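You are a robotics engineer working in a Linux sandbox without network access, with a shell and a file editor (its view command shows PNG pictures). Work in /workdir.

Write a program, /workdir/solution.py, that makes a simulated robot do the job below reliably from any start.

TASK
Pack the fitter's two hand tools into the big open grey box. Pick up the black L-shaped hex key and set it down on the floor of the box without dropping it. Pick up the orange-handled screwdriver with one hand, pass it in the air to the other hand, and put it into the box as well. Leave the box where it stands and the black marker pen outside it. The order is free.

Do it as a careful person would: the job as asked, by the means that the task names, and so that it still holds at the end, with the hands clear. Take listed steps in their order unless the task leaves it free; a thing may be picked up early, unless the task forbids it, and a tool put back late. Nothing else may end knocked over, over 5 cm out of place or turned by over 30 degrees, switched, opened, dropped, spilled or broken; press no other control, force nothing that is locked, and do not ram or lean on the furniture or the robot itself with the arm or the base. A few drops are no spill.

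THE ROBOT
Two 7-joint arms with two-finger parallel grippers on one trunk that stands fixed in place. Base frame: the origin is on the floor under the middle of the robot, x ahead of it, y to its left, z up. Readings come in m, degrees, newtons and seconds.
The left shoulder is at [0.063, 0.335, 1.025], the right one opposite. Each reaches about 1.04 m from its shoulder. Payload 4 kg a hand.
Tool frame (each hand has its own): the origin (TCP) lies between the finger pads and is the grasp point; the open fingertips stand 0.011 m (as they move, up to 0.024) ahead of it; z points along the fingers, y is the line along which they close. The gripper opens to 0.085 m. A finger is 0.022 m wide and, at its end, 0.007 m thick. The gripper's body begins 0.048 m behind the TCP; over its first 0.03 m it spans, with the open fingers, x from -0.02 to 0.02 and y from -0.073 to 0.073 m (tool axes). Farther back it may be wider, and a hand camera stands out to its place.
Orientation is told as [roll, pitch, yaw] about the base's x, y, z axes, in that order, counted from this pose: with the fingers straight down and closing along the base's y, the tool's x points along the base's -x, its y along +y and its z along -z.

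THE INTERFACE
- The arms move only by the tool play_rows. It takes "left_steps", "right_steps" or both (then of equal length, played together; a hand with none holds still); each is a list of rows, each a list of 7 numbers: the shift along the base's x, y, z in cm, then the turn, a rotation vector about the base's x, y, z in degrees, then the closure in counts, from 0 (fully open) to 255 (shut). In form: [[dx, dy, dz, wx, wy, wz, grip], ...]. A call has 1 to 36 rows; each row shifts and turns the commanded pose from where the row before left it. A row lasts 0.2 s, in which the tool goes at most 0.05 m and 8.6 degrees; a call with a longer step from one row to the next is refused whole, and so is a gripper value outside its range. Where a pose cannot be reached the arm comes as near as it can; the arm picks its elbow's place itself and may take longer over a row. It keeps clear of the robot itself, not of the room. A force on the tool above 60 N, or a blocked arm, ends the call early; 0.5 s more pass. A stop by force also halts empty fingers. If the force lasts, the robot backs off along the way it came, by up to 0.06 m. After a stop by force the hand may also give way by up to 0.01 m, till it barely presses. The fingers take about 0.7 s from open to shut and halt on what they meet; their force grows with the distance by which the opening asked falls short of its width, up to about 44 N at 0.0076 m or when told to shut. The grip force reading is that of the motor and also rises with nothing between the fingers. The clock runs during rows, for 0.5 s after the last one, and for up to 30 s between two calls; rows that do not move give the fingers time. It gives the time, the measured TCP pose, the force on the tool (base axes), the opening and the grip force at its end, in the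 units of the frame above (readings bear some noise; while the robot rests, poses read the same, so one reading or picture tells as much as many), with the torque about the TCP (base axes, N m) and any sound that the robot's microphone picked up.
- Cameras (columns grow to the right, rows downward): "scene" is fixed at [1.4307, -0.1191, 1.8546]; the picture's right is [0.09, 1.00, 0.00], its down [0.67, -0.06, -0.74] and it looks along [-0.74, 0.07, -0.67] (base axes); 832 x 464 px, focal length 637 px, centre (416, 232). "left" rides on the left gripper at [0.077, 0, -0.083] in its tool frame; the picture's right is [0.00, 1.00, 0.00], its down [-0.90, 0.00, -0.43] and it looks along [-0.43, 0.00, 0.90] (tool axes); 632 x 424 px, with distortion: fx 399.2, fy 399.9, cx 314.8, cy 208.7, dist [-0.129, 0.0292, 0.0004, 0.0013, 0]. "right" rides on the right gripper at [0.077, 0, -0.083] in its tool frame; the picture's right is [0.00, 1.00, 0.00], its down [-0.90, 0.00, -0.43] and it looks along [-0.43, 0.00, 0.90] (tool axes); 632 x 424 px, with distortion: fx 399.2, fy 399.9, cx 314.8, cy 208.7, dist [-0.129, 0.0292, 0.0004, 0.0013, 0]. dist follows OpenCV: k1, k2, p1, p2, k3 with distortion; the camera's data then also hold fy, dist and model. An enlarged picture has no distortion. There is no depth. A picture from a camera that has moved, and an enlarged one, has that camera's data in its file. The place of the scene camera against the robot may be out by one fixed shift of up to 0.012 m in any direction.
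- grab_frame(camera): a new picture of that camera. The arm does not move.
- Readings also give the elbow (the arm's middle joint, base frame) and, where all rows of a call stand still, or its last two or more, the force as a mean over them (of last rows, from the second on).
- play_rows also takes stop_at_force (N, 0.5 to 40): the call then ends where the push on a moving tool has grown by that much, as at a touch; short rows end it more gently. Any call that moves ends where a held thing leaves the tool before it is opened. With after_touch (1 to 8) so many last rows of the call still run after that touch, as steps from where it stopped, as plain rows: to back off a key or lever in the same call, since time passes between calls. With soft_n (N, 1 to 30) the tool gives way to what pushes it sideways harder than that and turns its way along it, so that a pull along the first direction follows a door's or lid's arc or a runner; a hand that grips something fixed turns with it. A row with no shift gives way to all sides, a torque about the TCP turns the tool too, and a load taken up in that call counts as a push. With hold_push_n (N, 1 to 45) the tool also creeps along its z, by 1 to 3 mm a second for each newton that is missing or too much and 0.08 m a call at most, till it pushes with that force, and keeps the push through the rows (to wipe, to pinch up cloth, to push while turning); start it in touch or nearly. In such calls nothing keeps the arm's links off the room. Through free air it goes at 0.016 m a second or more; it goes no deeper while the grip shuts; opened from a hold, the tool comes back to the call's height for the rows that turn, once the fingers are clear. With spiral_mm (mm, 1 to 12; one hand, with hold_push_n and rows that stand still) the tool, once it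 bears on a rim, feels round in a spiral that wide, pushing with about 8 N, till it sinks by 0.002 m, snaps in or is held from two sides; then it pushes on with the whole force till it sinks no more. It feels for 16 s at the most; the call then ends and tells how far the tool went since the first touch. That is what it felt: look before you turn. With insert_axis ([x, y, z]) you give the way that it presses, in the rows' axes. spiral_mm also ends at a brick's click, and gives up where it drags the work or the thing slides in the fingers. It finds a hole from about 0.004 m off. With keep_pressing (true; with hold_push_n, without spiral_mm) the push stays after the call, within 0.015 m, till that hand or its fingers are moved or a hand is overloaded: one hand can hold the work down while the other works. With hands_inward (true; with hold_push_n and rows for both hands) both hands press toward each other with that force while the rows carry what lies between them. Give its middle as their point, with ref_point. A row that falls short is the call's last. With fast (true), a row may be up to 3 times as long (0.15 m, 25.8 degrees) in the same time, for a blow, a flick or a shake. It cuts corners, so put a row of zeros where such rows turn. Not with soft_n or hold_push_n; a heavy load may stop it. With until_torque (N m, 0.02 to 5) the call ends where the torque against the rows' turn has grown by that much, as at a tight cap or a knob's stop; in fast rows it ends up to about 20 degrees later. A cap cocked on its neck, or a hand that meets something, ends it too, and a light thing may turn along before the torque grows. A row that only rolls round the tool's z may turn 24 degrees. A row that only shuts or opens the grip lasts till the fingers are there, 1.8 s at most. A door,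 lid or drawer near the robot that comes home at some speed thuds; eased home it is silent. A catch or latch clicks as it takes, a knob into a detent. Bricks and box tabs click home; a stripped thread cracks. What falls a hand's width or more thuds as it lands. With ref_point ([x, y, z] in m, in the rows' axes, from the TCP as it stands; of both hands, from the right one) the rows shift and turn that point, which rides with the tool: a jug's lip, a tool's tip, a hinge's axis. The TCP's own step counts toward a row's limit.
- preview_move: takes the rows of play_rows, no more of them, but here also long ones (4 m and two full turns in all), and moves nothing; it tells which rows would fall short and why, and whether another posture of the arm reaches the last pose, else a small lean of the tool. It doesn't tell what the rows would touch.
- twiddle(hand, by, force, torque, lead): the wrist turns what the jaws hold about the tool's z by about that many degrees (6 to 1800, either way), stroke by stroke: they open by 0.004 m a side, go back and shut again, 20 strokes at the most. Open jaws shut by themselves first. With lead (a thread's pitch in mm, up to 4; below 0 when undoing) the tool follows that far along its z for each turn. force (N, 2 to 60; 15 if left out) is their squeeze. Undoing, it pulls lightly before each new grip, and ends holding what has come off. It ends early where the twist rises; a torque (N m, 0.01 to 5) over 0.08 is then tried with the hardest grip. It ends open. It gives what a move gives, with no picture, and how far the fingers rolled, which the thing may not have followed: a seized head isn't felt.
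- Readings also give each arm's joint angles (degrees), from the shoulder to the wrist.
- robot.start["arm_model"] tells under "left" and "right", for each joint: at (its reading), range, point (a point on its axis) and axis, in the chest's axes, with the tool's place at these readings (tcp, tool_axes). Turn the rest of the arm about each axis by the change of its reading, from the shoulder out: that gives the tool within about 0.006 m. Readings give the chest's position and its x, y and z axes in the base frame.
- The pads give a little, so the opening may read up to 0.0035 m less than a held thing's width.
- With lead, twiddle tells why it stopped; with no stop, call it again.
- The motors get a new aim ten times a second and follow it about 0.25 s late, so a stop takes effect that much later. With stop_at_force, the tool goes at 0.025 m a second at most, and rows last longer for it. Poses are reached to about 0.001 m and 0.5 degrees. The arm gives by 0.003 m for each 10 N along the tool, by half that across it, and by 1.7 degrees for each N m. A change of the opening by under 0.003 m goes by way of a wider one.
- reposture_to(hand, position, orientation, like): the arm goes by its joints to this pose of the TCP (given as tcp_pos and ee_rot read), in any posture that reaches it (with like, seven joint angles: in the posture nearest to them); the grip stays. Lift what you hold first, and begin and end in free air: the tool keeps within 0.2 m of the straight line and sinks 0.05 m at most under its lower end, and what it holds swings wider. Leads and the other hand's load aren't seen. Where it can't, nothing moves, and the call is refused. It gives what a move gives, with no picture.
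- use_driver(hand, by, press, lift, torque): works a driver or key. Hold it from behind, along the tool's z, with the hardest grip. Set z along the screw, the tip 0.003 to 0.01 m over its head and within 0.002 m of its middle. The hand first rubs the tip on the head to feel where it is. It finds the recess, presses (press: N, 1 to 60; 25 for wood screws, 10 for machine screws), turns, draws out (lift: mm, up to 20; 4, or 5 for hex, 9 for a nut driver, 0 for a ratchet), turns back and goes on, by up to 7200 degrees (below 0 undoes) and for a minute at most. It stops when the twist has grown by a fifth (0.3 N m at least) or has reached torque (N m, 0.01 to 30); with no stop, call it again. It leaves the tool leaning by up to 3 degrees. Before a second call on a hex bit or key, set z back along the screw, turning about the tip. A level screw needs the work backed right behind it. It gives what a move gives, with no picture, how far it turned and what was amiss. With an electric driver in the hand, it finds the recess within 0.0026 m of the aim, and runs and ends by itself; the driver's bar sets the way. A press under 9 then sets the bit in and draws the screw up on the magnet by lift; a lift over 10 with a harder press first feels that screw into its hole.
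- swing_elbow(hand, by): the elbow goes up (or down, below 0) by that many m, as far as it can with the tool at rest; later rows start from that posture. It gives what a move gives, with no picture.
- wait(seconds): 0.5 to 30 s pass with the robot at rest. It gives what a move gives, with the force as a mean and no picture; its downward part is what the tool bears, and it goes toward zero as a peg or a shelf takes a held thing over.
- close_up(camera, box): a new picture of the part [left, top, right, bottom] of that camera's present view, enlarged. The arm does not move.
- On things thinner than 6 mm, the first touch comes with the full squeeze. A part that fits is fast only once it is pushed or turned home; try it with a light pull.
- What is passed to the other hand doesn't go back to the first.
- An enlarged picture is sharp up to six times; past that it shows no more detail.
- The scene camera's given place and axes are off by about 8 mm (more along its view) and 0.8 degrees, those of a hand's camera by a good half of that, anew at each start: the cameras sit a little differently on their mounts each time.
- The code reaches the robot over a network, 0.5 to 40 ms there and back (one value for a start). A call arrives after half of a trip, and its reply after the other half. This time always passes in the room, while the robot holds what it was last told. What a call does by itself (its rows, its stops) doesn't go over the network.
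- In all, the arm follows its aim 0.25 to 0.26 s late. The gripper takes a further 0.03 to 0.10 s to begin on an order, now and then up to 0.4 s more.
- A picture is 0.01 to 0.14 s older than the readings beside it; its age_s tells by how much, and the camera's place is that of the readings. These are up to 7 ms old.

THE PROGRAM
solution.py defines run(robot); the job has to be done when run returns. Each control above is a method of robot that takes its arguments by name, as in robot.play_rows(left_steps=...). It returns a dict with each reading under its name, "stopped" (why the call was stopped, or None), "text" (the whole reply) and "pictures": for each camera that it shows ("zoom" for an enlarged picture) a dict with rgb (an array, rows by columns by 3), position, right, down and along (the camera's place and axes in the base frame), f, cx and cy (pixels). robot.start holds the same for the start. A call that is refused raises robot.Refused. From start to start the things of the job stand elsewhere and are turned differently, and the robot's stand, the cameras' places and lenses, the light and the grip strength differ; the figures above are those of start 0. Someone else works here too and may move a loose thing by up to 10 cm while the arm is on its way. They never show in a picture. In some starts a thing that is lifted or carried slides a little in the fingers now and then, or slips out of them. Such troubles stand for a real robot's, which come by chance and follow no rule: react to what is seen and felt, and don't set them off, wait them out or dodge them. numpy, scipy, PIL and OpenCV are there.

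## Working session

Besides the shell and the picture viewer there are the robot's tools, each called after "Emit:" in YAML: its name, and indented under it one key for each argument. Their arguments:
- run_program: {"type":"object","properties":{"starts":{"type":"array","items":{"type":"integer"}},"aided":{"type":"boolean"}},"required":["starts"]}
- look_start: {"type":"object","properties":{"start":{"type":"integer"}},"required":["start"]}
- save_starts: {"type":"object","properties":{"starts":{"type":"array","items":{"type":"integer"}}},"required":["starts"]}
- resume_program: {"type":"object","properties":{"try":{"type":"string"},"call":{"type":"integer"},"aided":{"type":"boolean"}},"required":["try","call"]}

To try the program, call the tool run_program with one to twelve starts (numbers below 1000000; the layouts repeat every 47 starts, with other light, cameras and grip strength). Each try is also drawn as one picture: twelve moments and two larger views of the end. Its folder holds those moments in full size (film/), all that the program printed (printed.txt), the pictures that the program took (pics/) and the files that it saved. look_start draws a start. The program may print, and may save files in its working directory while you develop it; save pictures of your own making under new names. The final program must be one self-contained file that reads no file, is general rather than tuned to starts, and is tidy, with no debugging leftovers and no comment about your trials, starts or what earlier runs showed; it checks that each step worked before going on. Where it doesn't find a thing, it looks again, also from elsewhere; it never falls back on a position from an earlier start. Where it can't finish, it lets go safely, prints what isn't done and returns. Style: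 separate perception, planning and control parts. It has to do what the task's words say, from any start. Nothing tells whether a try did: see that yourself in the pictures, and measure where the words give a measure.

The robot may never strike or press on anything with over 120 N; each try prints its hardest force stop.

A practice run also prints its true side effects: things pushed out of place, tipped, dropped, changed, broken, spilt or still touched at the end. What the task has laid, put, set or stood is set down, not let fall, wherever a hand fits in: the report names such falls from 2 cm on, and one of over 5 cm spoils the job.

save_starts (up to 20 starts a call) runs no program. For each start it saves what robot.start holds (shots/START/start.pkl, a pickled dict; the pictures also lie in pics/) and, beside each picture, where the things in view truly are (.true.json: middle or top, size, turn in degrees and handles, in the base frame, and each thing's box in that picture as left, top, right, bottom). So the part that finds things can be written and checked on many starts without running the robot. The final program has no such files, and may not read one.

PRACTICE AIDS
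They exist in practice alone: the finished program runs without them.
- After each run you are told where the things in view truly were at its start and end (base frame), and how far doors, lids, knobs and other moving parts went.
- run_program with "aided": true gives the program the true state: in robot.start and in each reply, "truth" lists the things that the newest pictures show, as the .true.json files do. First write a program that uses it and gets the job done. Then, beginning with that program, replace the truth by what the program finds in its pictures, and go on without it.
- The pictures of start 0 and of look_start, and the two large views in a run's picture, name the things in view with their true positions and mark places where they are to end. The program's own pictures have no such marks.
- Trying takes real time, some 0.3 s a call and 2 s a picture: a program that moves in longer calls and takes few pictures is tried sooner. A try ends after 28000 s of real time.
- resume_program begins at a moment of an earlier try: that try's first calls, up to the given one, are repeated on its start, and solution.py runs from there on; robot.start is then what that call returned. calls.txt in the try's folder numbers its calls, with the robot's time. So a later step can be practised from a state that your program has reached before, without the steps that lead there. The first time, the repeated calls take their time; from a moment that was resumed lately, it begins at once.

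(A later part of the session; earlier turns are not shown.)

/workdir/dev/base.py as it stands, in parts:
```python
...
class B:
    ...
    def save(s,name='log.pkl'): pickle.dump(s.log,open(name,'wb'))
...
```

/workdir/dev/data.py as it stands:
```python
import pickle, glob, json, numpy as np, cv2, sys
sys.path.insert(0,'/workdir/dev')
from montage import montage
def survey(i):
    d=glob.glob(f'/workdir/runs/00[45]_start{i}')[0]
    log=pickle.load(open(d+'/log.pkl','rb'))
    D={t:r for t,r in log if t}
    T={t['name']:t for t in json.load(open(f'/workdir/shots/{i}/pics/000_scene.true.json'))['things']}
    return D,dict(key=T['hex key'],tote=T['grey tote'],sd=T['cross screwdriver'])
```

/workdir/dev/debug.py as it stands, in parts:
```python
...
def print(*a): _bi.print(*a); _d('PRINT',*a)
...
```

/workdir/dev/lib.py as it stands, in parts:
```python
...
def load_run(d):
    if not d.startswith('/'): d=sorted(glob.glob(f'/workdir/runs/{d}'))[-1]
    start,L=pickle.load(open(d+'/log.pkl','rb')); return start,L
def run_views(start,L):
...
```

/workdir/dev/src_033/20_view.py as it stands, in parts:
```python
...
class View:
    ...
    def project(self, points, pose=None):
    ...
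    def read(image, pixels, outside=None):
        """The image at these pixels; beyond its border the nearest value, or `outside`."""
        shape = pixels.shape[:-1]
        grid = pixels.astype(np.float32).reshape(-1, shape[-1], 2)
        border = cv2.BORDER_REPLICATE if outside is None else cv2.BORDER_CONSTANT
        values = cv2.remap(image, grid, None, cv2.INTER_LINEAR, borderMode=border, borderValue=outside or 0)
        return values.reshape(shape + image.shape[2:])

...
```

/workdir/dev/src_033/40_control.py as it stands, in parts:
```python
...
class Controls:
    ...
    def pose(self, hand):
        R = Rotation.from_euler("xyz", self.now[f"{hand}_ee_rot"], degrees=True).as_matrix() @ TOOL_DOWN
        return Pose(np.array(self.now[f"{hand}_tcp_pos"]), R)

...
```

```bash
cd /workdir && python dev/sum.py '035_*' | sed 's/no way for the fingers to get at the screwdriver./NOWAY/g'; grep -h "slide \|SEEN screw" runs/035_start79/dbg.txt | cut -c1-170 | awk 'NR%6==1' | head -12; python - <<'E'
exec(open('/workdir/dev/lib.py').read())
from PIL import Image
start,L=load_run('035_start79'); V=run_views(start,L)
ims=[]
for n,c,v,st,t in V:
    if c=='scene' or n==0: continue
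    p=v.project(np.array([[.755,-.284,.815]]))[0]
    if 110<p[0]<520 and 110<p[1]<310 and len(ims)<6 and n<110:
        x,y=p.astype(int); im=Image.fromarray(v.rgb.astype(np.uint8)).crop((x-110,y-110,x+110,y+110)).resize((440,440),Image.LANCZOS); ims.append(np.array(im)); print(n,c,v.pose.p)
while len(ims)<6: ims.append(ims[0]*0)
Image.fromarray(np.vstack([np.hstack(ims[:3]),np.hstack(ims[3:])])).save('/tmp/v.png')
E
```

```text
035_start126: [l0.70/l24/0.036]; pick K; still 0.62/1.2; box 0.97 0.1; put l c0.17 l24; !Setback: NOWAY; search S; !Setback: NOWAY; search S; !Setback: NOWAY; search S; !Setback: NOWAY; search S; !Setback: NOWAY; search S; !Setback: NOWAY; search S; slide S; search S; !Setback: NOWAY; search S; !Setback: NOWAY; search S; slide S; search S; [r0.15/l8/-0.016]; pick S; still 0.87/0.8; held 0.82/5.0/-2.1; box 0.95 0.1; put l c1.17 l0; box 0.94 0.4
035_start32: [l0.70/l24/0.036]; pick K; still 0.62/0.5; box 0.62 0.2; put l c0.17 l24; !Setback: NOWAY; search S; slide S; !!#57 tstopped in row 3 (right hand): the held thing left the tool; the commanded pose is now the measured one; search S; slide S; search S; [r0.21/l0/-0.069]; pick S; still 0.89/0.8; held 0.85/2.1/0.8; box 0.60 0.4; put l c1.34 l10; box 0.63 0.3
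035_start79: [l0.70/l24/0.036]; pick K; still 0.65/0.9; box 0.80 0.1; put l c0.17 l24; !Setback: NOWAY; search S; !Setback: NOWAY; search S; slide S; search S; !Setback: NOWAY; !Setback: NOWAY; search S; !Setback: NOWAY; search S; !Setback: NOWAY; search S; !Setback: NOWAY; search S; !Setback: NOWAY; search S; !Setback: NOWAY; search S; !Setback: NOWAY; search S; !Setback: NOWAY; search S; !Setback: NOWAY; box 0.90 0.3; !Not done: the screwdriver isn't packed.
   SEEN screwdriver [0.0, 0.0, 0.0, 0.87, 0.83, 0.86] S([ 0.7517 -0.284   0.8121] yaw 86.3 z1 sc 0.78) err mm [ 0.7  0.  -2.9] true yaw 87.0 tilt 0
   SEEN screwdriver [0.86, 0.87, 0.0] S([ 0.7519 -0.2843  0.8121] yaw 86.2 z1 sc 0.12) err mm [ 0.9 -0.3 -2.9] true yaw 87.0 tilt 0
   SEEN screwdriver [0.86, 0.87, 0.0, 0.0, 0.0, 0.0, 0.88, 0.83] S([ 0.7518 -0.2838  0.8121] yaw 86.2 z1 sc 0.20) err mm [ 0.8  0.2 -2.9] true yaw 87.0 tilt 0
   SEEN screwdriver [0.87] S([ 0.7575 -0.2849  0.8121] yaw 80.9 z1 sc 0.08) err mm [-0.5  0.1 -2.9] true yaw 80.0 tilt 22
   SEEN screwdriver [0.87, 0.87, 0.0, 0.0, 0.0, 0.0, 0.87] S([ 0.7579 -0.2851  0.8121] yaw 80.9 z1 sc 0.16) err mm [-0.1 -0.1 -2.9] true yaw 80.0 tilt 22
   SEEN screwdriver [0.86, 0.87, 0.0] S([ 0.7582 -0.2851  0.8121] yaw 81.0 z1 sc 0.05) err mm [ 0.2 -0.1 -2.9] true yaw 80.0 tilt 22
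   SEEN screwdriver [0.86, 0.87, 0.0, 0.0, 0.0, 0.0, 0.87, 0.82, 0.82] S([ 0.7581 -0.2844  0.8121] yaw 80.7 z1 sc 0.10) err mm [ 0.1  0.6 -2.9] true yaw 80.0 tilt 22
   SEEN screwdriver [0.0, 0.0, 0.0, 0.87, 0.82, 0.81] S([ 0.7577 -0.2846  0.8121] yaw 80.8 z1 sc 0.03) err mm [-0.3  0.4 -2.9] true yaw 80.0 tilt 22
   SEEN screwdriver [0.86, 0.87, 0.0, 0.0, 0.0, 0.0] S([ 0.758  -0.285   0.8121] yaw 80.9 z1 sc 0.03) err mm [-0.   0.  -2.9] true yaw 80.0 tilt 22
   SEEN screwdriver [0.86, 0.87, 0.0, 0.0, 0.0, 0.0, 0.87, 0.82, 0.82, 0.82, 0.0, 0.0] S([ 0.758  -0.2847  0.8121] yaw 80.7 z1 sc 0.05) err mm [ 0.   0.3 -2.9] true yaw 8
   SEEN screwdriver [0.86, 0.86, 0.0, 0.0] S([ 0.7581 -0.2852  0.8121] yaw 80.9 z1 sc 0.02) err mm [ 0.1 -0.2 -2.9] true yaw 80.0 tilt 22
   SEEN screwdriver [0.86, 0.86, 0.0, 0.0, 0.0, 0.0, 0.86, 0.82, 0.82, 0.82] S([ 0.758  -0.2846  0.8121] yaw 80.7 z1 sc 0.03) err mm [ 0.   0.4 -2.9] true yaw 80.0 tilt 2
15 right [ 0.725 -0.401  1.222]
17 right [ 0.724 -0.123  1.221]
44 right [ 0.751 -0.322  1.221]
47 right [ 0.753 -0.324  1.221]
49 right [ 0.752 -0.321  1.222]
51 right [ 0.749 -0.323  1.222]
```

View /tmp/v.png

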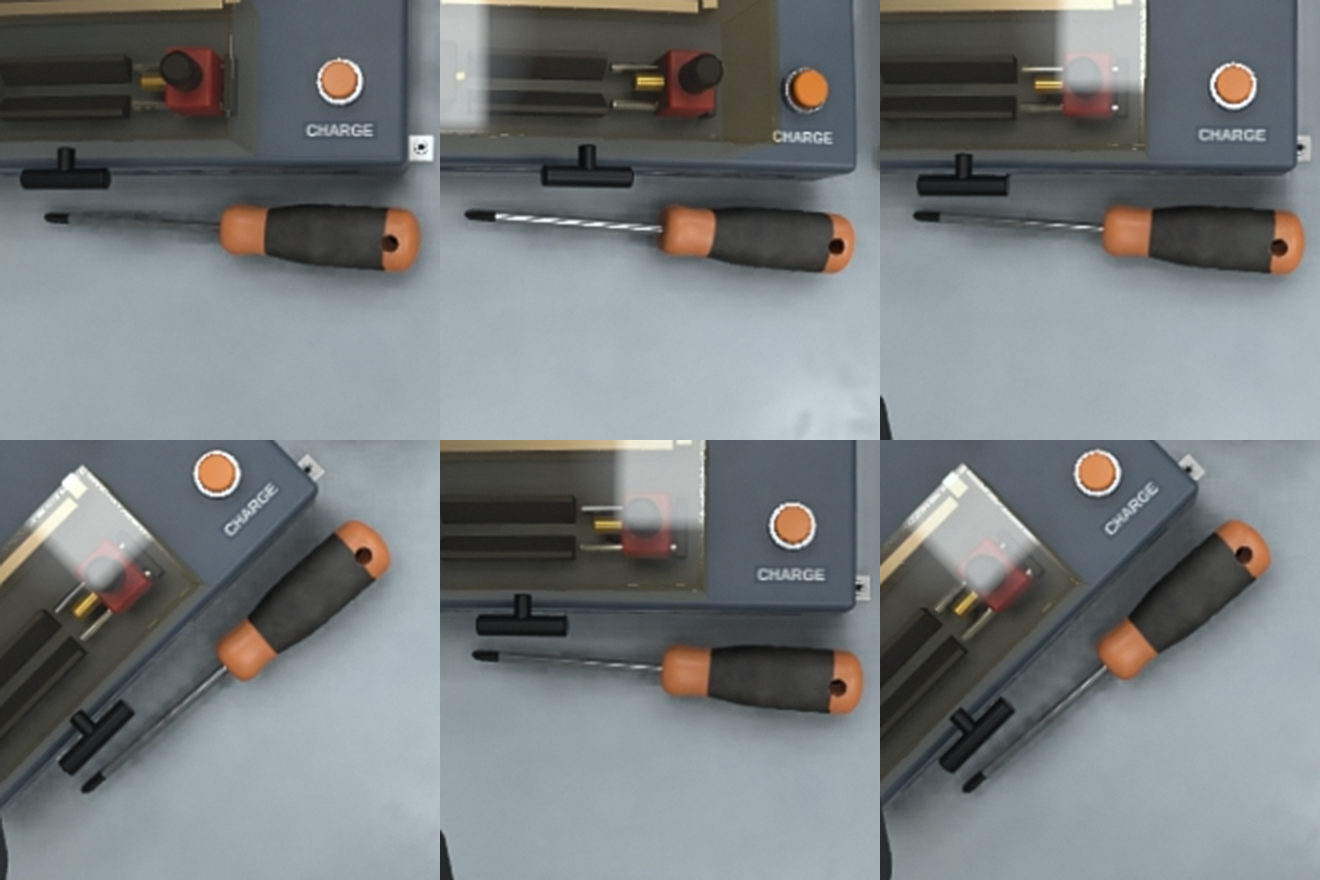

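```bash
cd /workdir; wc -l src/*.py; cat src/00_head.py src/10_shapes.py src/12_tools.py
```

```text
    16 src/00_head.py
   179 src/10_shapes.py
    45 src/12_tools.py
   168 src/20_view.py
   379 src/22_find.py
    62 src/24_map.py
   307 src/30_plan.py
   283 src/32_grasp.py
   120 src/40_control.py
   479 src/50_task.py
  2038 total
"""Packs the hex key and the screwdriver into the grey box with a two-armed robot.

Parts: shapes and small geometry helpers, perception, planning, control, and the job itself.
Lengths are in metres and angles in radians unless a name or comment says otherwise.
"""
from dataclasses import dataclass, field
from functools import lru_cache, partial
from itertools import product
from typing import Callable

import cv2
import numpy as np
from scipy import ndimage, optimize
from scipy.spatial import cKDTree
from scipy.spatial.transform import Rotation

# =====================================================================================
# Shapes and geometry
# =====================================================================================

HANDS = ("left", "right")
UP = np.array([0.0, 0.0, 1.0])
TOOL_DOWN = np.diag([-1.0, 1.0, -1.0])  # tool axes at roll = pitch = yaw = 0

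BENCH_Z = 0.800                          # the bench top; each pick feels for it anew
CLUTTER_HEIGHT = 0.104                   # the tallest of the instruments near the tools
OVERHANG = 0.028                         # how far their handles may stick out

BOX_HEIGHT = 0.180
BOX_FLOOR_Z = BENCH_Z + 0.004
BOX_RIM_Z = BENCH_Z + BOX_HEIGHT
BOX_RIM_OUT = np.array([0.200, 0.150])   # half sizes
BOX_RIM_IN = np.array([0.187, 0.138])
BOX_FLOOR = np.array([0.182, 0.132])
BOX_LIP = 0.008                          # how far the rim stands out over the lower part of the wall
BOX_CORNERS = np.array([(x, y, z) for x in np.linspace(-1, 1, 5) for y in np.linspace(-1, 1, 5)
                        for z in (0, 0.5, 1)]) * (*(BOX_RIM_OUT - 0.002), BOX_HEIGHT)

# The key's frame: the origin is where its two arms' middle lines meet, the long arm runs along
# x and the short one along y. A key that lies on its other side has its z pointing down.
KEY_LONG, KEY_SHORT, KEY_RADIUS = 0.0922, 0.0335, 0.0025

# The screwdriver's frame: the origin is where the shaft leaves the handle; x points to the tip.
DRIVER_PROFILE = np.array([  # (x, radius)
    (-0.1030, 0.0030), (-0.1015, 0.0085), (-0.0975, 0.0132), (-0.0925, 0.0156), (-0.0865, 0.0162),
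    (-0.0680, 0.0163), (-0.0490, 0.0162), (-0.0380, 0.0149), (-0.0245, 0.0121), (-0.0160, 0.0121),
    (-0.0080, 0.0128), (-0.0030, 0.0112), (0.0000, 0.0070), (0.0005, 0.0030), (0.1010, 0.0030)])
DRIVER_DARK = (-0.0865, -0.0245)         # the black grip between the two orange ends

FULL_GAP = 0.085
CAMERA_IN_TOOL = np.array([0.077, 0.0, -0.083])
CAMERA_AXES_IN_TOOL = np.array([[0, 1, 0], [-0.9026, 0, -0.4305], [-0.4305, 0, 0.9026]]).T


def other_hand(hand):
    return HANDS[1 - HANDS.index(hand)]


def unit(v):
    v = np.asarray(v, float)
    return v / np.linalg.norm(v, axis=-1, keepdims=True)


def turn(rotvec):
    return Rotation.from_rotvec(rotvec).as_matrix()


def heading(angle):
    return np.stack([np.cos(angle), np.sin(angle), np.zeros_like(angle)], axis=-1)


def rotate(R, v):
    return (R @ np.asarray(v)[..., None])[..., 0]


def combinations(*choices):
    """Every combination of the choices, as one array for each."""
    return [axis.ravel() for axis in np.meshgrid(*choices, indexing="ij")]


@dataclass(frozen=True, eq=False)
class Pose:
    """A frame, or a stack of them: the origin p and the axes, the columns of R."""
    p: np.ndarray
    R: np.ndarray

    @staticmethod
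    def flat(x, y, z, yaw):
        return Pose(np.stack(np.broadcast_arrays(x, y, z), axis=-1), turn(np.multiply.outer(yaw, UP)))

    @staticmethod
    def turned(axis, angle):
        return Pose(np.zeros(np.shape(angle) + (3,)), turn(np.multiply.outer(angle, axis)))

    @property
    def yaw(self):
        return np.arctan2(self.R[..., 1, 0], self.R[..., 0, 0])

    def __getitem__(self, index):
        return Pose(self.p[index], self.R[index])

    def __matmul__(self, other):
        return Pose(self.p + rotate(self.R, other.p), self.R @ other.R)

    def inverse(self):
        back = np.swapaxes(self.R, -1, -2)
        return Pose(-rotate(back, self.p), back)

    def out(self, points):
        return points @ np.swapaxes(self.R, -1, -2) + (self.p if self.p.ndim == 1 else self.p[:, None])

    def into(self, points):
        return (points - self.p) @ self.R

    def shifted(self, by):
        p = self.p + by
        return Pose(p, np.broadcast_to(self.R, p.shape + (3,)))

    def nudged(self, delta):
        """Moved by a shift and a rotation vector in its own axes."""
        return self @ Pose(np.asarray(delta[:3]), turn(delta[3:]))

    def way_to(self, other):
        """The shift and the rotation vector, in the outer axes, that lead to the other pose."""
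        return other.p - self.p, Rotation.from_matrix(other.R @ self.inverse().R).as_rotvec()


def box_distance(box, points, half):
    """The level distance of points from a rectangle of this half size round the box; below 0 inside."""
    beyond = np.abs(box.into(points)[..., :2]) - half
    return np.linalg.norm(np.maximum(beyond, 0), axis=-1) + np.minimum(beyond.max(axis=-1), 0)


def tip_reach(gap):
    """How far the fingertips stand ahead of the TCP; the fingers swing on parallel links."""
    return np.sqrt(0.058 ** 2 - (gap / 2 - 0.0045) ** 2) - 0.0333


def hand_blocks(gap):
    """The gripper as boxes (low corner, high corner) in the tool frame; the pads come first."""
    half, tip = gap / 2, tip_reach(gap)
    knuckle = np.array([np.interp(gap, [0, 0.042, 0.085], v)
                        for v in ([0.056, 0.0615, 0.0635], [-0.064, -0.076, -0.089])])
    finger = [((-0.011, half, tip - 0.038), (0.011, half + 0.007, tip)),
              ((-0.007, half, tip - 0.045), (0.007, half + 0.014, tip - 0.006))]
    for start, end, width in (((half + 0.027, tip - 0.051), knuckle, 0.013),
                              ((half + 0.009, tip - 0.045), (0.013, -0.078), 0.018),
                              (knuckle, (0.035, -0.085), 0.008)):
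        for y, z in np.linspace(start, end, 6):
            finger.append(((-width, y - 0.006, z - 0.006), (width, y + 0.006, z + 0.006)))
    blocks = []
    for low, high in finger:
        blocks += [(low, high), ((low[0], -high[1], low[2]), (high[0], -low[1], high[2]))]
    blocks += [((-0.018, -0.025, -0.065), (0.018, 0.025, -0.048)),    # palm
               ((-0.020, -0.043, -0.103), (0.020, 0.043, -0.065)),
               ((-0.054, -0.017, -0.123), (-0.032, 0.017, -0.084)),   # box on the gripper's back
               ((0.037, -0.008, -0.128), (0.065, 0.008, -0.105)),     # camera bracket
               ((0.064, -0.022, -0.119), (0.098, 0.022, -0.084)),     # camera
               ((0.030, -0.046, -0.169), (0.077, 0.046, -0.137))]     # housing on the wrist
    return np.array(blocks)


def block_corners(block):
    return np.array(list(product(*np.transpose(block))))


def spheres_along(start, end, radius, step=0.005):
    """Rows (x, y, z, radius) that fill a rod."""
    points = np.linspace(start, end, 2 + int(np.linalg.norm(np.subtract(end, start)) / step))
    return np.c_[points, np.full(len(points), radius)]


def placed(pose, spheres):
    points = pose.out(spheres[:, :3])
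    return np.concatenate([points, np.broadcast_to(spheres[:, 3:], points[..., :1].shape)], axis=-1)


@lru_cache
def hand_spheres(gap):
    """The hand in its tool frame: points on the edges of its blocks, and spheres for the wrist."""
    points = []
    for low, high in hand_blocks(gap):
        lattice = np.transpose(combinations(*(np.linspace(a, b, 2 + int((b - a) / 0.015)) for a, b in zip(low, high))))
        points.append(lattice[np.sum((lattice == low) | (lattice == high), axis=1) >= 2])
    points = np.concatenate(points)
    points = points[np.sort(np.unique(np.round(points / 0.004), axis=0, return_index=True)[1])]
    return np.r_[np.pad(points, ((0, 0), (0, 1))),
                 spheres_along((0, 0, -0.115), (0, 0, -0.25), 0.038, 0.012),
                 spheres_along((0, 0, -0.28), (0, 0, -0.31), 0.05, 0.02)]


KEY_SPHERES = np.r_[spheres_along((0, 0, 0), (KEY_LONG - KEY_RADIUS, 0, 0), KEY_RADIUS),
                    spheres_along((0, 0, 0), (0, KEY_SHORT - KEY_RADIUS, 0), KEY_RADIUS)]
DRIVER_SPHERES = np.array([(x, 0, 0, min(np.interp(x, *DRIVER_PROFILE.T), 0.103 + x, max(0.002 - x, 0.003)))
                           for x in np.arange(-0.092, 0.1, 0.005)])

# ---------------------------------------------------------------- the two tools

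@dataclass(frozen=True)
class Spot:
    """A place where the fingers can take a tool: a point on a rod, in the tool's own frame."""
    point: tuple
    rod: tuple      # the rod's direction
    width: float
    opening: float  # the fingers' gap on the way there
    bite: float     # how far the fingertips must reach past the point to carry the tool
    cost: float


@dataclass(frozen=True, eq=False)
class Shape:
    name: str
    spheres: np.ndarray
    middle: np.ndarray  # about its centre of mass
    height: float       # of its middle when it lies
    slope: float        # by which its x points down when it lies
    spots: tuple
    rolls: tuple        # degrees by which a hand that takes it may lean about the rod

    def lying(self, x, y, yaw, side=1, ground=BENCH_Z):
        """Its pose at rest on the ground; with a side of -1 it is turned over."""
        R = turn(yaw * UP) @ turn((0, self.slope, 0)) * (1, side, side)
        return Pose(np.array([x, y, ground + self.height - R[2] @ self.middle]), R)

    def apart(self, one, other):
        """How far any part of the tool moves from one pose to the other."""
        return np.linalg.norm(one.out(self.spheres[:, :3]) - other.out(self.spheres[:, :3]), axis=1).max()


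KEY_SPOTS = (*(Spot((x, 0, 0), (1, 0, 0), 0.005, 0.020, 0.0008, cost)
               for x, cost in ((0.036, 0), (0.024, 0.3), (0.052, 0.3), (0.068, 0.8), (0.083, 1.4), (0.012, 1.6))),
             *(Spot((0, y, 0), (0, 1, 0), 0.005, 0.020, 0.0008, cost)
               for y, cost in ((0.021, 1.0), (0.027, 1.5), (0.013, 1.5))))
DRIVER_SPOTS = (Spot((-0.016, 0, 0), (1, 0, 0), 0.025, 0.044, 0.005, 0),     # neck
                Spot((-0.069, 0, 0), (1, 0, 0), 0.032, 0.052, 0.005, 0.2),   # grip
                Spot((0.017, 0, 0), (1, 0, 0), 0.006, 0.018, 0.008, 1.2),    # shaft
                Spot((0.045, 0, 0), (1, 0, 0), 0.006, 0.018, 0.008, 2.4))
KEY = Shape("hex key", KEY_SPHERES, np.array([0.034, 0.004, 0]), KEY_RADIUS, 0.0, KEY_SPOTS, (0,))
DRIVER = Shape("screwdriver", DRIVER_SPHERES, np.array([-0.036, 0, 0]), 0.0143, 0.061, DRIVER_SPOTS,
               (0, -8, 8, -14, 14, -20, 20, -28, 28, -36, 36))
```

```bash
cd /workdir; cat src/24_map.py src/32_grasp.py
```

```text
# ---------------------------------------------------------------- the bench and what stands on it

def bare_bench(view, box, tools=()):
    """The pixels that show the bench: the largest light, even patch and its soft shadows.

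    The given tools, each as its spheres, count as part of the bench.
    """
    logs = cv2.GaussianBlur(np.log(view.rgb + 15), (0, 0), 1.2)
    level = logs.mean(axis=2)
    slope = np.hypot(*np.gradient(level))
    usable = (view.open > 0) & ~view.covered(box.out(BOX_CORNERS))
    even = cv2.morphologyEx((usable & (slope < 0.012)).astype(np.uint8), cv2.MORPH_OPEN, disc(9))
    count, labels = cv2.connectedComponents(even, connectivity=4)
    if count < 2:
        return np.zeros_like(usable)
    patch = labels == 1 + np.argmax(np.bincount(labels.ravel(), view.grey.ravel() ** 2)[1:])
    off = logs - np.median(logs[patch], axis=0)
    tint = np.linalg.norm(off - off.mean(axis=2, keepdims=True), axis=2)
    shadow = usable & (slope < 0.04) & (tint < 0.09) & (off.mean(axis=2) > -0.75)
    lying = np.zeros(level.shape, np.uint8)
    for spheres in tools:
        sizes = (spheres[:, 3] + 0.005) * view.focal[0] / np.linalg.norm(spheres[:, :3] - view.pose.p, axis=1)
        for pixel, size in zip(view.project(spheres[:, :3]), sizes):
            cv2.circle(lying, np.round(pixel).astype(int), int(size), 1, -1)
    level[lying > 0] = np.median(level[patch])
    patch = (patch & shadow) | (lying > 0)
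    for _ in range(18):
        patch |= shadow & (level < cv2.dilate(np.where(patch, level, 0), disc(3)) + 0.003)
    patch = cv2.morphologyEx(patch.astype(np.uint8), cv2.MORPH_CLOSE, disc(5))
    return cv2.dilate(patch, disc(5)) > 0 if patch.mean() > 0.1 else np.zeros_like(usable)


class BenchMap:
    """The space just above the bench. A point is free once the bench was seen through it."""

    def __init__(self):
        self.grid = Grid((0.33, -0.72), (1.0, 0.45), 0.004)
        self.heights = BENCH_Z + np.arange(0, CLUTTER_HEIGHT + 0.001, self.grid.step)
        self.free = np.zeros(self.heights.shape + self.grid.shape, bool)
        self.room = np.zeros(self.free.shape)
        self.front = self.grid.low[0]

    def add(self, views, box, tools):
        """Takes in views of the bench with the tools that lie there, each as its spheres."""
        for view in views:
            bench = bare_bench(view, box, tools).astype(np.float32)
            for layer, z in zip(self.free, self.heights):
                layer |= view.read(bench, view.project(self.grid.points(z)), 0) > 0.5
        ground = self.grid.points(BENCH_Z)
        self.front = ground[np.argmax(self.free[0].sum(axis=1) * self.grid.step > 0.15), 0, 0]
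        empty = (box_distance(box, ground, BOX_RIM_OUT) < 0.02) | (ground[..., 0] < self.front + 0.012)
        standing = cv2.morphologyEx((~self.free[0] & ~empty).astype(np.uint8), cv2.MORPH_OPEN, disc(5))
        overhung = ndimage.distance_transform_edt(standing == 0) * self.grid.step < OVERHANG
        self.room = (ndimage.distance_transform_edt(self.free | empty | ~overhung) - 0.5) * self.grid.step

    def distance(self, points):
        """How far the nearest thing on the bench may be, leaving out the box and the tools."""
        layer = (points[..., 2] - BENCH_Z) / self.grid.step
        level = ndimage.map_coordinates(self.room, [layer, *np.moveaxis(self.grid.cell(points), -1, 0)],
                                        order=1, mode="nearest")
        above = points[..., 2] - self.heights[-1]
        return np.where(above > 0, np.hypot(np.maximum(level, 0), above), level)
# ---------------------------------------------------------------- picking, passing, putting down

@dataclass
class Grip:
    """How a hand holds a tool: at which spot, and the tool's pose in the hand's frame."""
    shape: Shape
    spot: Spot
    pose: Pose

    @property
    def spheres(self):
        return placed(self.pose, self.shape.spheres)

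    @property
    def body(self):
        return np.r_[hand_spheres(self.spot.width), self.spheres]


def finger_room(hands, spheres, gap):
    """The least gap between the spheres and the hand, for each of the hand's poses."""
    low, high = np.swapaxes(hand_blocks(gap), 0, 1)
    points = hands.inverse().out(spheres[:, :3])[:, :, None]
    outside = np.maximum(np.maximum(low - points, points - high), 0)
    return (np.linalg.norm(outside, axis=-1) - spheres[:, 3:]).min(axis=(1, 2))


def grasps_at(shape, spot, lying, rolls, slack=0.0):
    """The hand's poses on a spot of a tool that lies there, with the lowest fingertip on the ground.

    Returns the poses and their costs; these are infinite where the bite falls short by over `slack`.
    """
    flip, pitch, roll = combinations((1, -1), np.radians((0, -12, 12, -24, 24, -34, 34, -44, 44)), np.radians(rolls))
    rod = unit(lying.R @ spot.rod * (1, 1, 0))
    upright = Pose.turned(UP, np.arctan2(flip * rod[1], flip * rod[0])).R @ TOOL_DOWN
    R = turn(np.outer(roll, rod)) @ upright @ turn(np.outer(pitch, (0, 1, 0)))
    sideways, downward = R[:, 2, 0], R[:, 2, 2]
    height = shape.height + lying.R[2] @ (spot.point - shape.middle)
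    lowest = (R[:, 2] @ hand_spheres(spot.opening)[:, :3].T).min(axis=1)
    chord = np.minimum(height / np.maximum(np.abs(sideways), 1e-6), 0.022)
    x = -np.sign(sideways) * (0.022 - chord) / 2
    z = (height + lowest - sideways * x) / downward
    hands = Pose(lying.out(np.array(spot.point)) - rotate(R, np.c_[x, 0 * x, z]), R)
    lack = spot.bite - (tip_reach(spot.opening) - z)
    costs = spot.cost + 3 * pitch ** 2 + 6 * roll ** 2 + 300 * np.maximum(lack, 0)
    costs += crowding(finger_room(hands, placed(lying, shape.spheres), spot.opening), 0.006)
    return hands, np.where(lack < slack, costs, np.inf)


def grip_from(shape, spot, hand, lying):
    """The grip that a hand gets which has touched the ground at this pose, has risen and has shut."""
    pose = hand.shifted(tip_growth(spot) * UP).inverse() @ lying
    return Grip(shape, spot, upright_in_hand(pose) if shape is DRIVER else pose)


def tip_growth(spot):
    """How far the fingertips swing forward as they shut on a spot."""
    return tip_reach(spot.width) - tip_reach(spot.opening)


def upright_in_hand(pose):
    """The round screwdriver's pose in a hand, rolled so that its z points back toward the wrist."""
    axis = pose.R[:, 0]
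    across = unit(np.cross(axis, UP))
    return Pose(pose.p, np.c_[axis, across, np.cross(axis, across)])


def plan_pick(arms, room, shape, lying, then):
    """The best way to take a tool: the approach and the spot, or None.

    then(arm, grip, most) gives the cost of going on with a grip; above `most` it needn't be exact.
    """
    best, lowest = None, np.inf
    for spot, arm in product(sorted(shape.spots, key=lambda spot: spot.cost), arms):
        if lowest < spot.cost + 0.05:
            break
        hands, costs = grasps_at(shape, spot, lying, shape.rolls)
        body = hand_spheres(spot.opening)
        ways = Approaches(arm, room, hands, -STAND_OFF * hands.R[..., 2], costs, body, 0.016, lowest)
        for i in np.argsort(ways.bounds):
            total = ways.cost(i) if ways.bounds[i] < lowest - 0.05 else np.inf
            if total < lowest:
                total += then(arm, grip_from(shape, spot, hands[i], lying), lowest - total)
            if total < lowest:
                best, lowest = (ways.take(i, total), spot), total
    return best


def ways_out(room, shape, lying):
    """The level shifts that take a tool that is hemmed in into the open, and their costs."""
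    spheres = placed(lying, shape.spheres)
    sides, lengths = combinations(np.radians(np.arange(0, 360, 20)), (0.05, 0.09))
    shifts = lengths[:, None] * heading(sides)
    paths = np.linspace(0, np.pad(shifts, ((0, 0), (0, 1))), 10, axis=1)
    gaps = np.minimum(room.gaps(spheres + paths[:, :, None]), 0.05)
    least = gaps.min(axis=2)
    freedom = (least + np.average(gaps, axis=2, weights=spheres[:, 3])) / 2
    useful = (least.min(axis=1) > np.minimum(least[:, 0] - 0.003, 0.02)) & (freedom[:, -1] > freedom[:, 0] + 0.006)
    useful &= lying.out(shape.middle)[0] + shifts[:, 0] > room.bench.front + 0.04
    return shifts[useful], (4 * lengths + 40 * (0.05 - freedom[:, -1]))[useful]


def sliding_holds(shape, lying, shifts):
    """Yields the fingers' gap, poses of the hand, the index of the shift that each is for, and their costs.

    The flat key is pressed down with shut fingers; the round screwdriver is pinched, if only lightly.
    """
    if shape is KEY:
        tops = lying.out(shape.spheres[::2, :3]) + KEY_RADIUS * UP
        leans = np.radians((15, 30, 45))
        which, top, flip, lean = combinations(range(len(shifts)), range(len(tops)), (0, np.pi), leans)
        ahead = unit(shifts[which])
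        upright = Pose.turned(UP, np.arctan2(ahead[:, 1], ahead[:, 0]) + flip).R @ TOOL_DOWN
        R = turn(lean[:, None] * np.cross(UP, ahead)) @ upright
        edge = np.c_[-0.011 * np.sign(R[:, 2, 0]), 0 * lean, np.full(len(R), tip_reach(0))]
        hands = Pose(tops[top] - rotate(R, edge) - 0.004 * ahead, R)
        yield 0, hands, which, lean ** 2 + 15 * np.linalg.norm(tops[top] - lying.out(shape.middle), axis=1)
    else:
        for spot in shape.spots:
            hands, costs = grasps_at(shape, spot, lying, shape.rolls, slack=0.007)
            hold, which = combinations(np.flatnonzero(np.isfinite(costs)), range(len(shifts)))
            yield spot.opening, hands[hold], which, costs[hold]


def plan_slide(arms, room, shape, lying):
    """The best way to slide a tool into the open: the approach, the fingers' gap and the shift; or None."""
    shifts, shift_costs = ways_out(room, shape, lying)
    best, lowest = None, np.inf
    for (gap, hands, which, costs), arm in product(sliding_holds(shape, lying, shifts) if len(shifts) else (), arms):
        backs, halves = -STAND_OFF * hands.R[..., 2], (costs + shift_costs[which]) / 2
        starts, ends = (Approaches(arm, room, poses, backs, halves, hand_spheres(gap), 0.016, lowest)
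                        for poses in (hands, hands.shifted(shifts[which])))
        index, total = cheapest(starts.bounds + ends.bounds, lambda i: starts.cost(i) + ends.cost(i))
        if total < lowest:
            best, lowest = (starts.take(index, total), gap, shifts[which[index]]), total
    return best


def plan_lift(arm, room, hand, grip):
    """The shift that takes a tool, just clear of the ground, up and away from things and edges."""
    slant, side = combinations((0, 0.25, 0.6, 1.1), np.radians(np.arange(0, 360, 45)))
    lifts = 0.07 * (UP + slant[:, None] * heading(side))
    bounds = 0.4 * slant + arm.solve(hand.shifted(lifts))[1]

    def cost(i):
        poses = hand.shifted(np.outer(np.linspace(0.15, 1, 7), lifts[i]))
        tight = np.clip(1 - room.gaps(placed(poses, grip.body), 0.015).min(axis=1) / 0.015, 0, None)
        middles = (poses @ grip.pose).out(grip.shape.middle[None])[:, 0]
        return bounds[i] + 4 * np.mean(tight ** 2) + room.risk(middles).mean()

    best, _ = cheapest(bounds, cost)
    return lifts[best or 0]


def landings(grip, ground):
    """The hand's poses that bring a held tool onto the ground with its middle over the origin, and their costs.

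    The tool lies flat or, so that a leaning hand can stay higher, touches the ground with one end.
    """
    roll, dip = combinations(np.radians((0, -10, 10, -20, 20, -28, 28, -35, 35, -43, 43)),
                             np.radians((0, -6, 6, -12, 12, -18, 18, -25, 25, -33, 33, -42, 42)))
    as_picked = Pose.turned((1, 0, 0), 0.0 if grip.pose.R[2, 2] < 0 else np.pi)
    tools = Pose.turned((0, 1, 0), dip) @ Pose.turned((1, 0, 0), roll) @ as_picked
    hands = tools @ grip.pose.inverse()
    middles = tools.out(np.array([grip.shape.middle, np.median(grip.shape.spheres[:, :3], axis=0)]))
    lowest = (placed(hands, grip.body) @ (0, 0, 1, -1)).min(axis=1)
    fall = middles[..., 2].max(axis=1) - lowest - grip.shape.height
    costs = 100 * fall + 8 * (fall > 0.016) + 2 * roll ** 2 + 0.5 * (dip != 0) + 2 * (1 + hands.R[:, 2, 2])
    hands = hands.shifted(np.c_[-middles[:, 0, :2], ground - lowest])
    kind, yaw = combinations(np.flatnonzero((fall < 0.042) & (hands.R[:, 2, 2] < -0.6)), np.radians(range(0, 360, 15)))
    return Pose.turned(UP, yaw) @ hands[kind], costs[kind]


def plan_put(arm, room, grip, places, costs, ground, rise, wanted, most=np.inf):
    """The best way to set a held tool down with its middle over one of the places, or None."""
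    hands, turn_costs = landings(grip, ground)
    turned, place = np.nonzero(arm.reaches(hands[:, None].shifted(places), but_for=0.025))
    order, best = np.argsort(turn_costs[turned] + costs[place]), None
    for batch in np.split(order, range(200, len(order), 800)):
        batch, slant = combinations(batch, (0, 0.3, 0.55))
        totals = turn_costs[turned[batch]] + costs[place[batch]] + 0.05 * slant
        if not len(batch) or most < 1.2 * totals[0] + (0.4 if best else 0):
            break
        goals = hands[turned[batch]].shifted(places[place[batch]])
        goals = goals.shifted(arm.pull_into_reach(goals))
        backs = rise * (UP + slant[:, None] * (goals.R[..., 2] / goals.R[:, 2:, 2] - UP))
        totals[(slant > 0) & (goals.R[:, 2, 2] < -0.99)] = np.inf
        ways = Approaches(arm, room, goals, backs, totals, grip.body, wanted, most)
        index, cost = cheapest(ways.bounds, ways.cost, 30)
        if cost < most:
            best, most = ways.take(index, cost), cost
    return best


def depth_to_spare(room, goal, grip):
    """How far below its goal a hand may feel for the ground without meeting anything else."""
    depths = np.arange(0.004, 0.025, 0.002)
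    hands = placed(goal.shifted(-np.outer(depths, UP)), hand_spheres(grip.spot.width))
    clear = room.gaps(hands).min(axis=1) > LEAST_ROOM
    return depths[np.cumprod(clear[1:]).sum()]


def plan_packing(arm, room, grip, most=np.inf):
    """The best way to set a held tool down on the floor of the box, or None."""
    x, y = combinations(np.linspace(-0.125, 0.125, 11), np.linspace(-0.075, 0.075, 7))
    places = room.box.out(np.c_[x, y, 0 * x]) * (1, 1, 0)
    return plan_put(arm, room, grip, places, 20 * (x ** 2 + y ** 2), BOX_FLOOR_Z, BOX_HEIGHT + 0.026, 0.04, most)


def plan_relay(arm, other, room, grip):
    """The best way to set a held tool down on the bench within the other arm's reach, or None."""
    x, y = combinations(room.bench.front + np.arange(0.07, 0.3, 0.03), np.arange(-0.3, 0.3, 0.03))
    places = np.c_[x, y, 0 * x]
    stretch = np.linalg.norm(places[:, :2] - other.shoulder[:2], axis=1)
    fit = (room.risk(places) < 0.3) & (box_distance(room.box, places, BOX_RIM_OUT) > 0.06)
    costs = 8 * np.maximum(stretch - 0.6, 0)
    return plan_put(arm, room, grip, places[fit], costs[fit], BENCH_Z, 0.07, 0.07) if fit.any() else None


def taking_grips(failed):
    """The grips, best first and with their costs, that the second hand can get on the screwdriver."""
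    lying, grips = Pose.flat(0, 0, 0, 0.0), []
    for spot in DRIVER.spots:
        hands, costs = grasps_at(DRIVER, spot, lying, (0,))
        for i, cost in enumerate(costs):
            grip = grip_from(DRIVER, spot, hands[i], lying)
            grips.append((cost + sum(DRIVER.apart(grip.pose, other.pose) < 0.05 for other in failed), grip))
    return sorted(grips, key=lambda entry: entry[0])


def room_between(given, taken):
    """The least gap between the hands, a quarter turn apart, as the taker comes and the giver draws back."""
    def passing(moving, gap, standing, width):
        path = moving.shifted(np.outer(np.linspace(0, -0.06, 7), moving.R[:, 2]))
        return finger_room(path, placed(standing, hand_spheres(width)), gap).min()

    giver, taker = given.pose.inverse(), Pose.turned((1, 0, 0), np.pi / 2) @ taken.pose.inverse()
    return min(passing(taker, taken.spot.opening, giver, given.spot.width),
               passing(giver, given.spot.width + LETTING_GO, taker, taken.spot.width))


def plan_meeting(giver, taker, room, now, given, taken):
    """Where the two hands meet in the air, a quarter turn apart round the screwdriver.

    Returns the giver's and the taker's approach, or None.
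    """
    x, y, z, yaw, side, lean = combinations(
        room.bench.front + np.array([0.05, 0.11, 0.17]), np.arange(-0.3, 0.21, 0.06), (0.1, 0.15, 0.21, 0.27),
        np.radians(np.arange(0, 360, 20)), (1, -1), np.radians((45, 25, 65)))
    middles = np.c_[x, y, BENCH_Z + z]
    level = Pose.flat(*middles.T, yaw).nudged([*-DRIVER.middle, 0, 0, 0])
    giving = level @ Pose.turned((1, 0, 0), side * lean) @ given.pose.inverse()
    taking = level @ Pose.turned((1, 0, 0), side * (lean - np.pi / 2)) @ taken.pose.inverse()
    shoulders = giver.shoulder - taker.shoulder
    apart = (giver.to_wrist(giving) - taker.to_wrist(taking) + shoulders) @ unit(shoulders)
    costs = 6 * z + 2 * room.risk(middles) + 2 * (lean - np.pi / 4) ** 2 + 3 * (0.44 - apart)
    costs += box_distance(room.box, middles, BOX_RIM_OUT) < 0.05
    costs[(apart < 0.15) | ~giver.reaches(giving) | ~taker.reaches(taking)] = np.inf
    pick = np.argsort(costs)[:2500]
    gives, takes = (Approaches(arm, room, poses[pick], -STAND_OFF * poses.R[pick, :, 2], costs[pick] / 2, body, 0.04)
                    for arm, poses, body in ((giver, giving, given.body), (taker, taking, hand_spheres(FULL_GAP))))
    travel = 0.25 * np.abs(gives.postures[1] - now).max(axis=1)

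    def cost(i):
        own, far = (arm.links(ways.postures[1:, i])[0, :, :3] for arm, ways in ((giver, gives), (taker, takes)))
        return gives.cost(i) + takes.cost(i) + travel[i] + crowding(cKDTree(own).query(far)[0].min() - 0.13, 0.1)

    index, total = cheapest(gives.bounds + takes.bounds + travel, cost)
    return None if index is None else (gives.take(index, total), takes.take(index, total))


def plan_pass(giver, taker, room, now, given, failed):
    """A grip with which the second hand can pack the screwdriver, and the hands' approaches; or None."""
    best, lowest = None, np.inf
    for total, taken in taking_grips(failed):
        if total < lowest - 0.05:
            total += crowding(room_between(given, taken) - 0.002, 0.01)
        packing = total < lowest - 0.05 and plan_packing(taker, room, taken, lowest - total + 0.4)
        meeting = packing and plan_meeting(giver, taker, room, now, given, taken)
        if meeting:
            total += max(packing.cost - 0.5, 0) + max(meeting[0].cost - 1.5, 0)
            if total < lowest:
                best, lowest = (taken, *meeting), total
    return best
```

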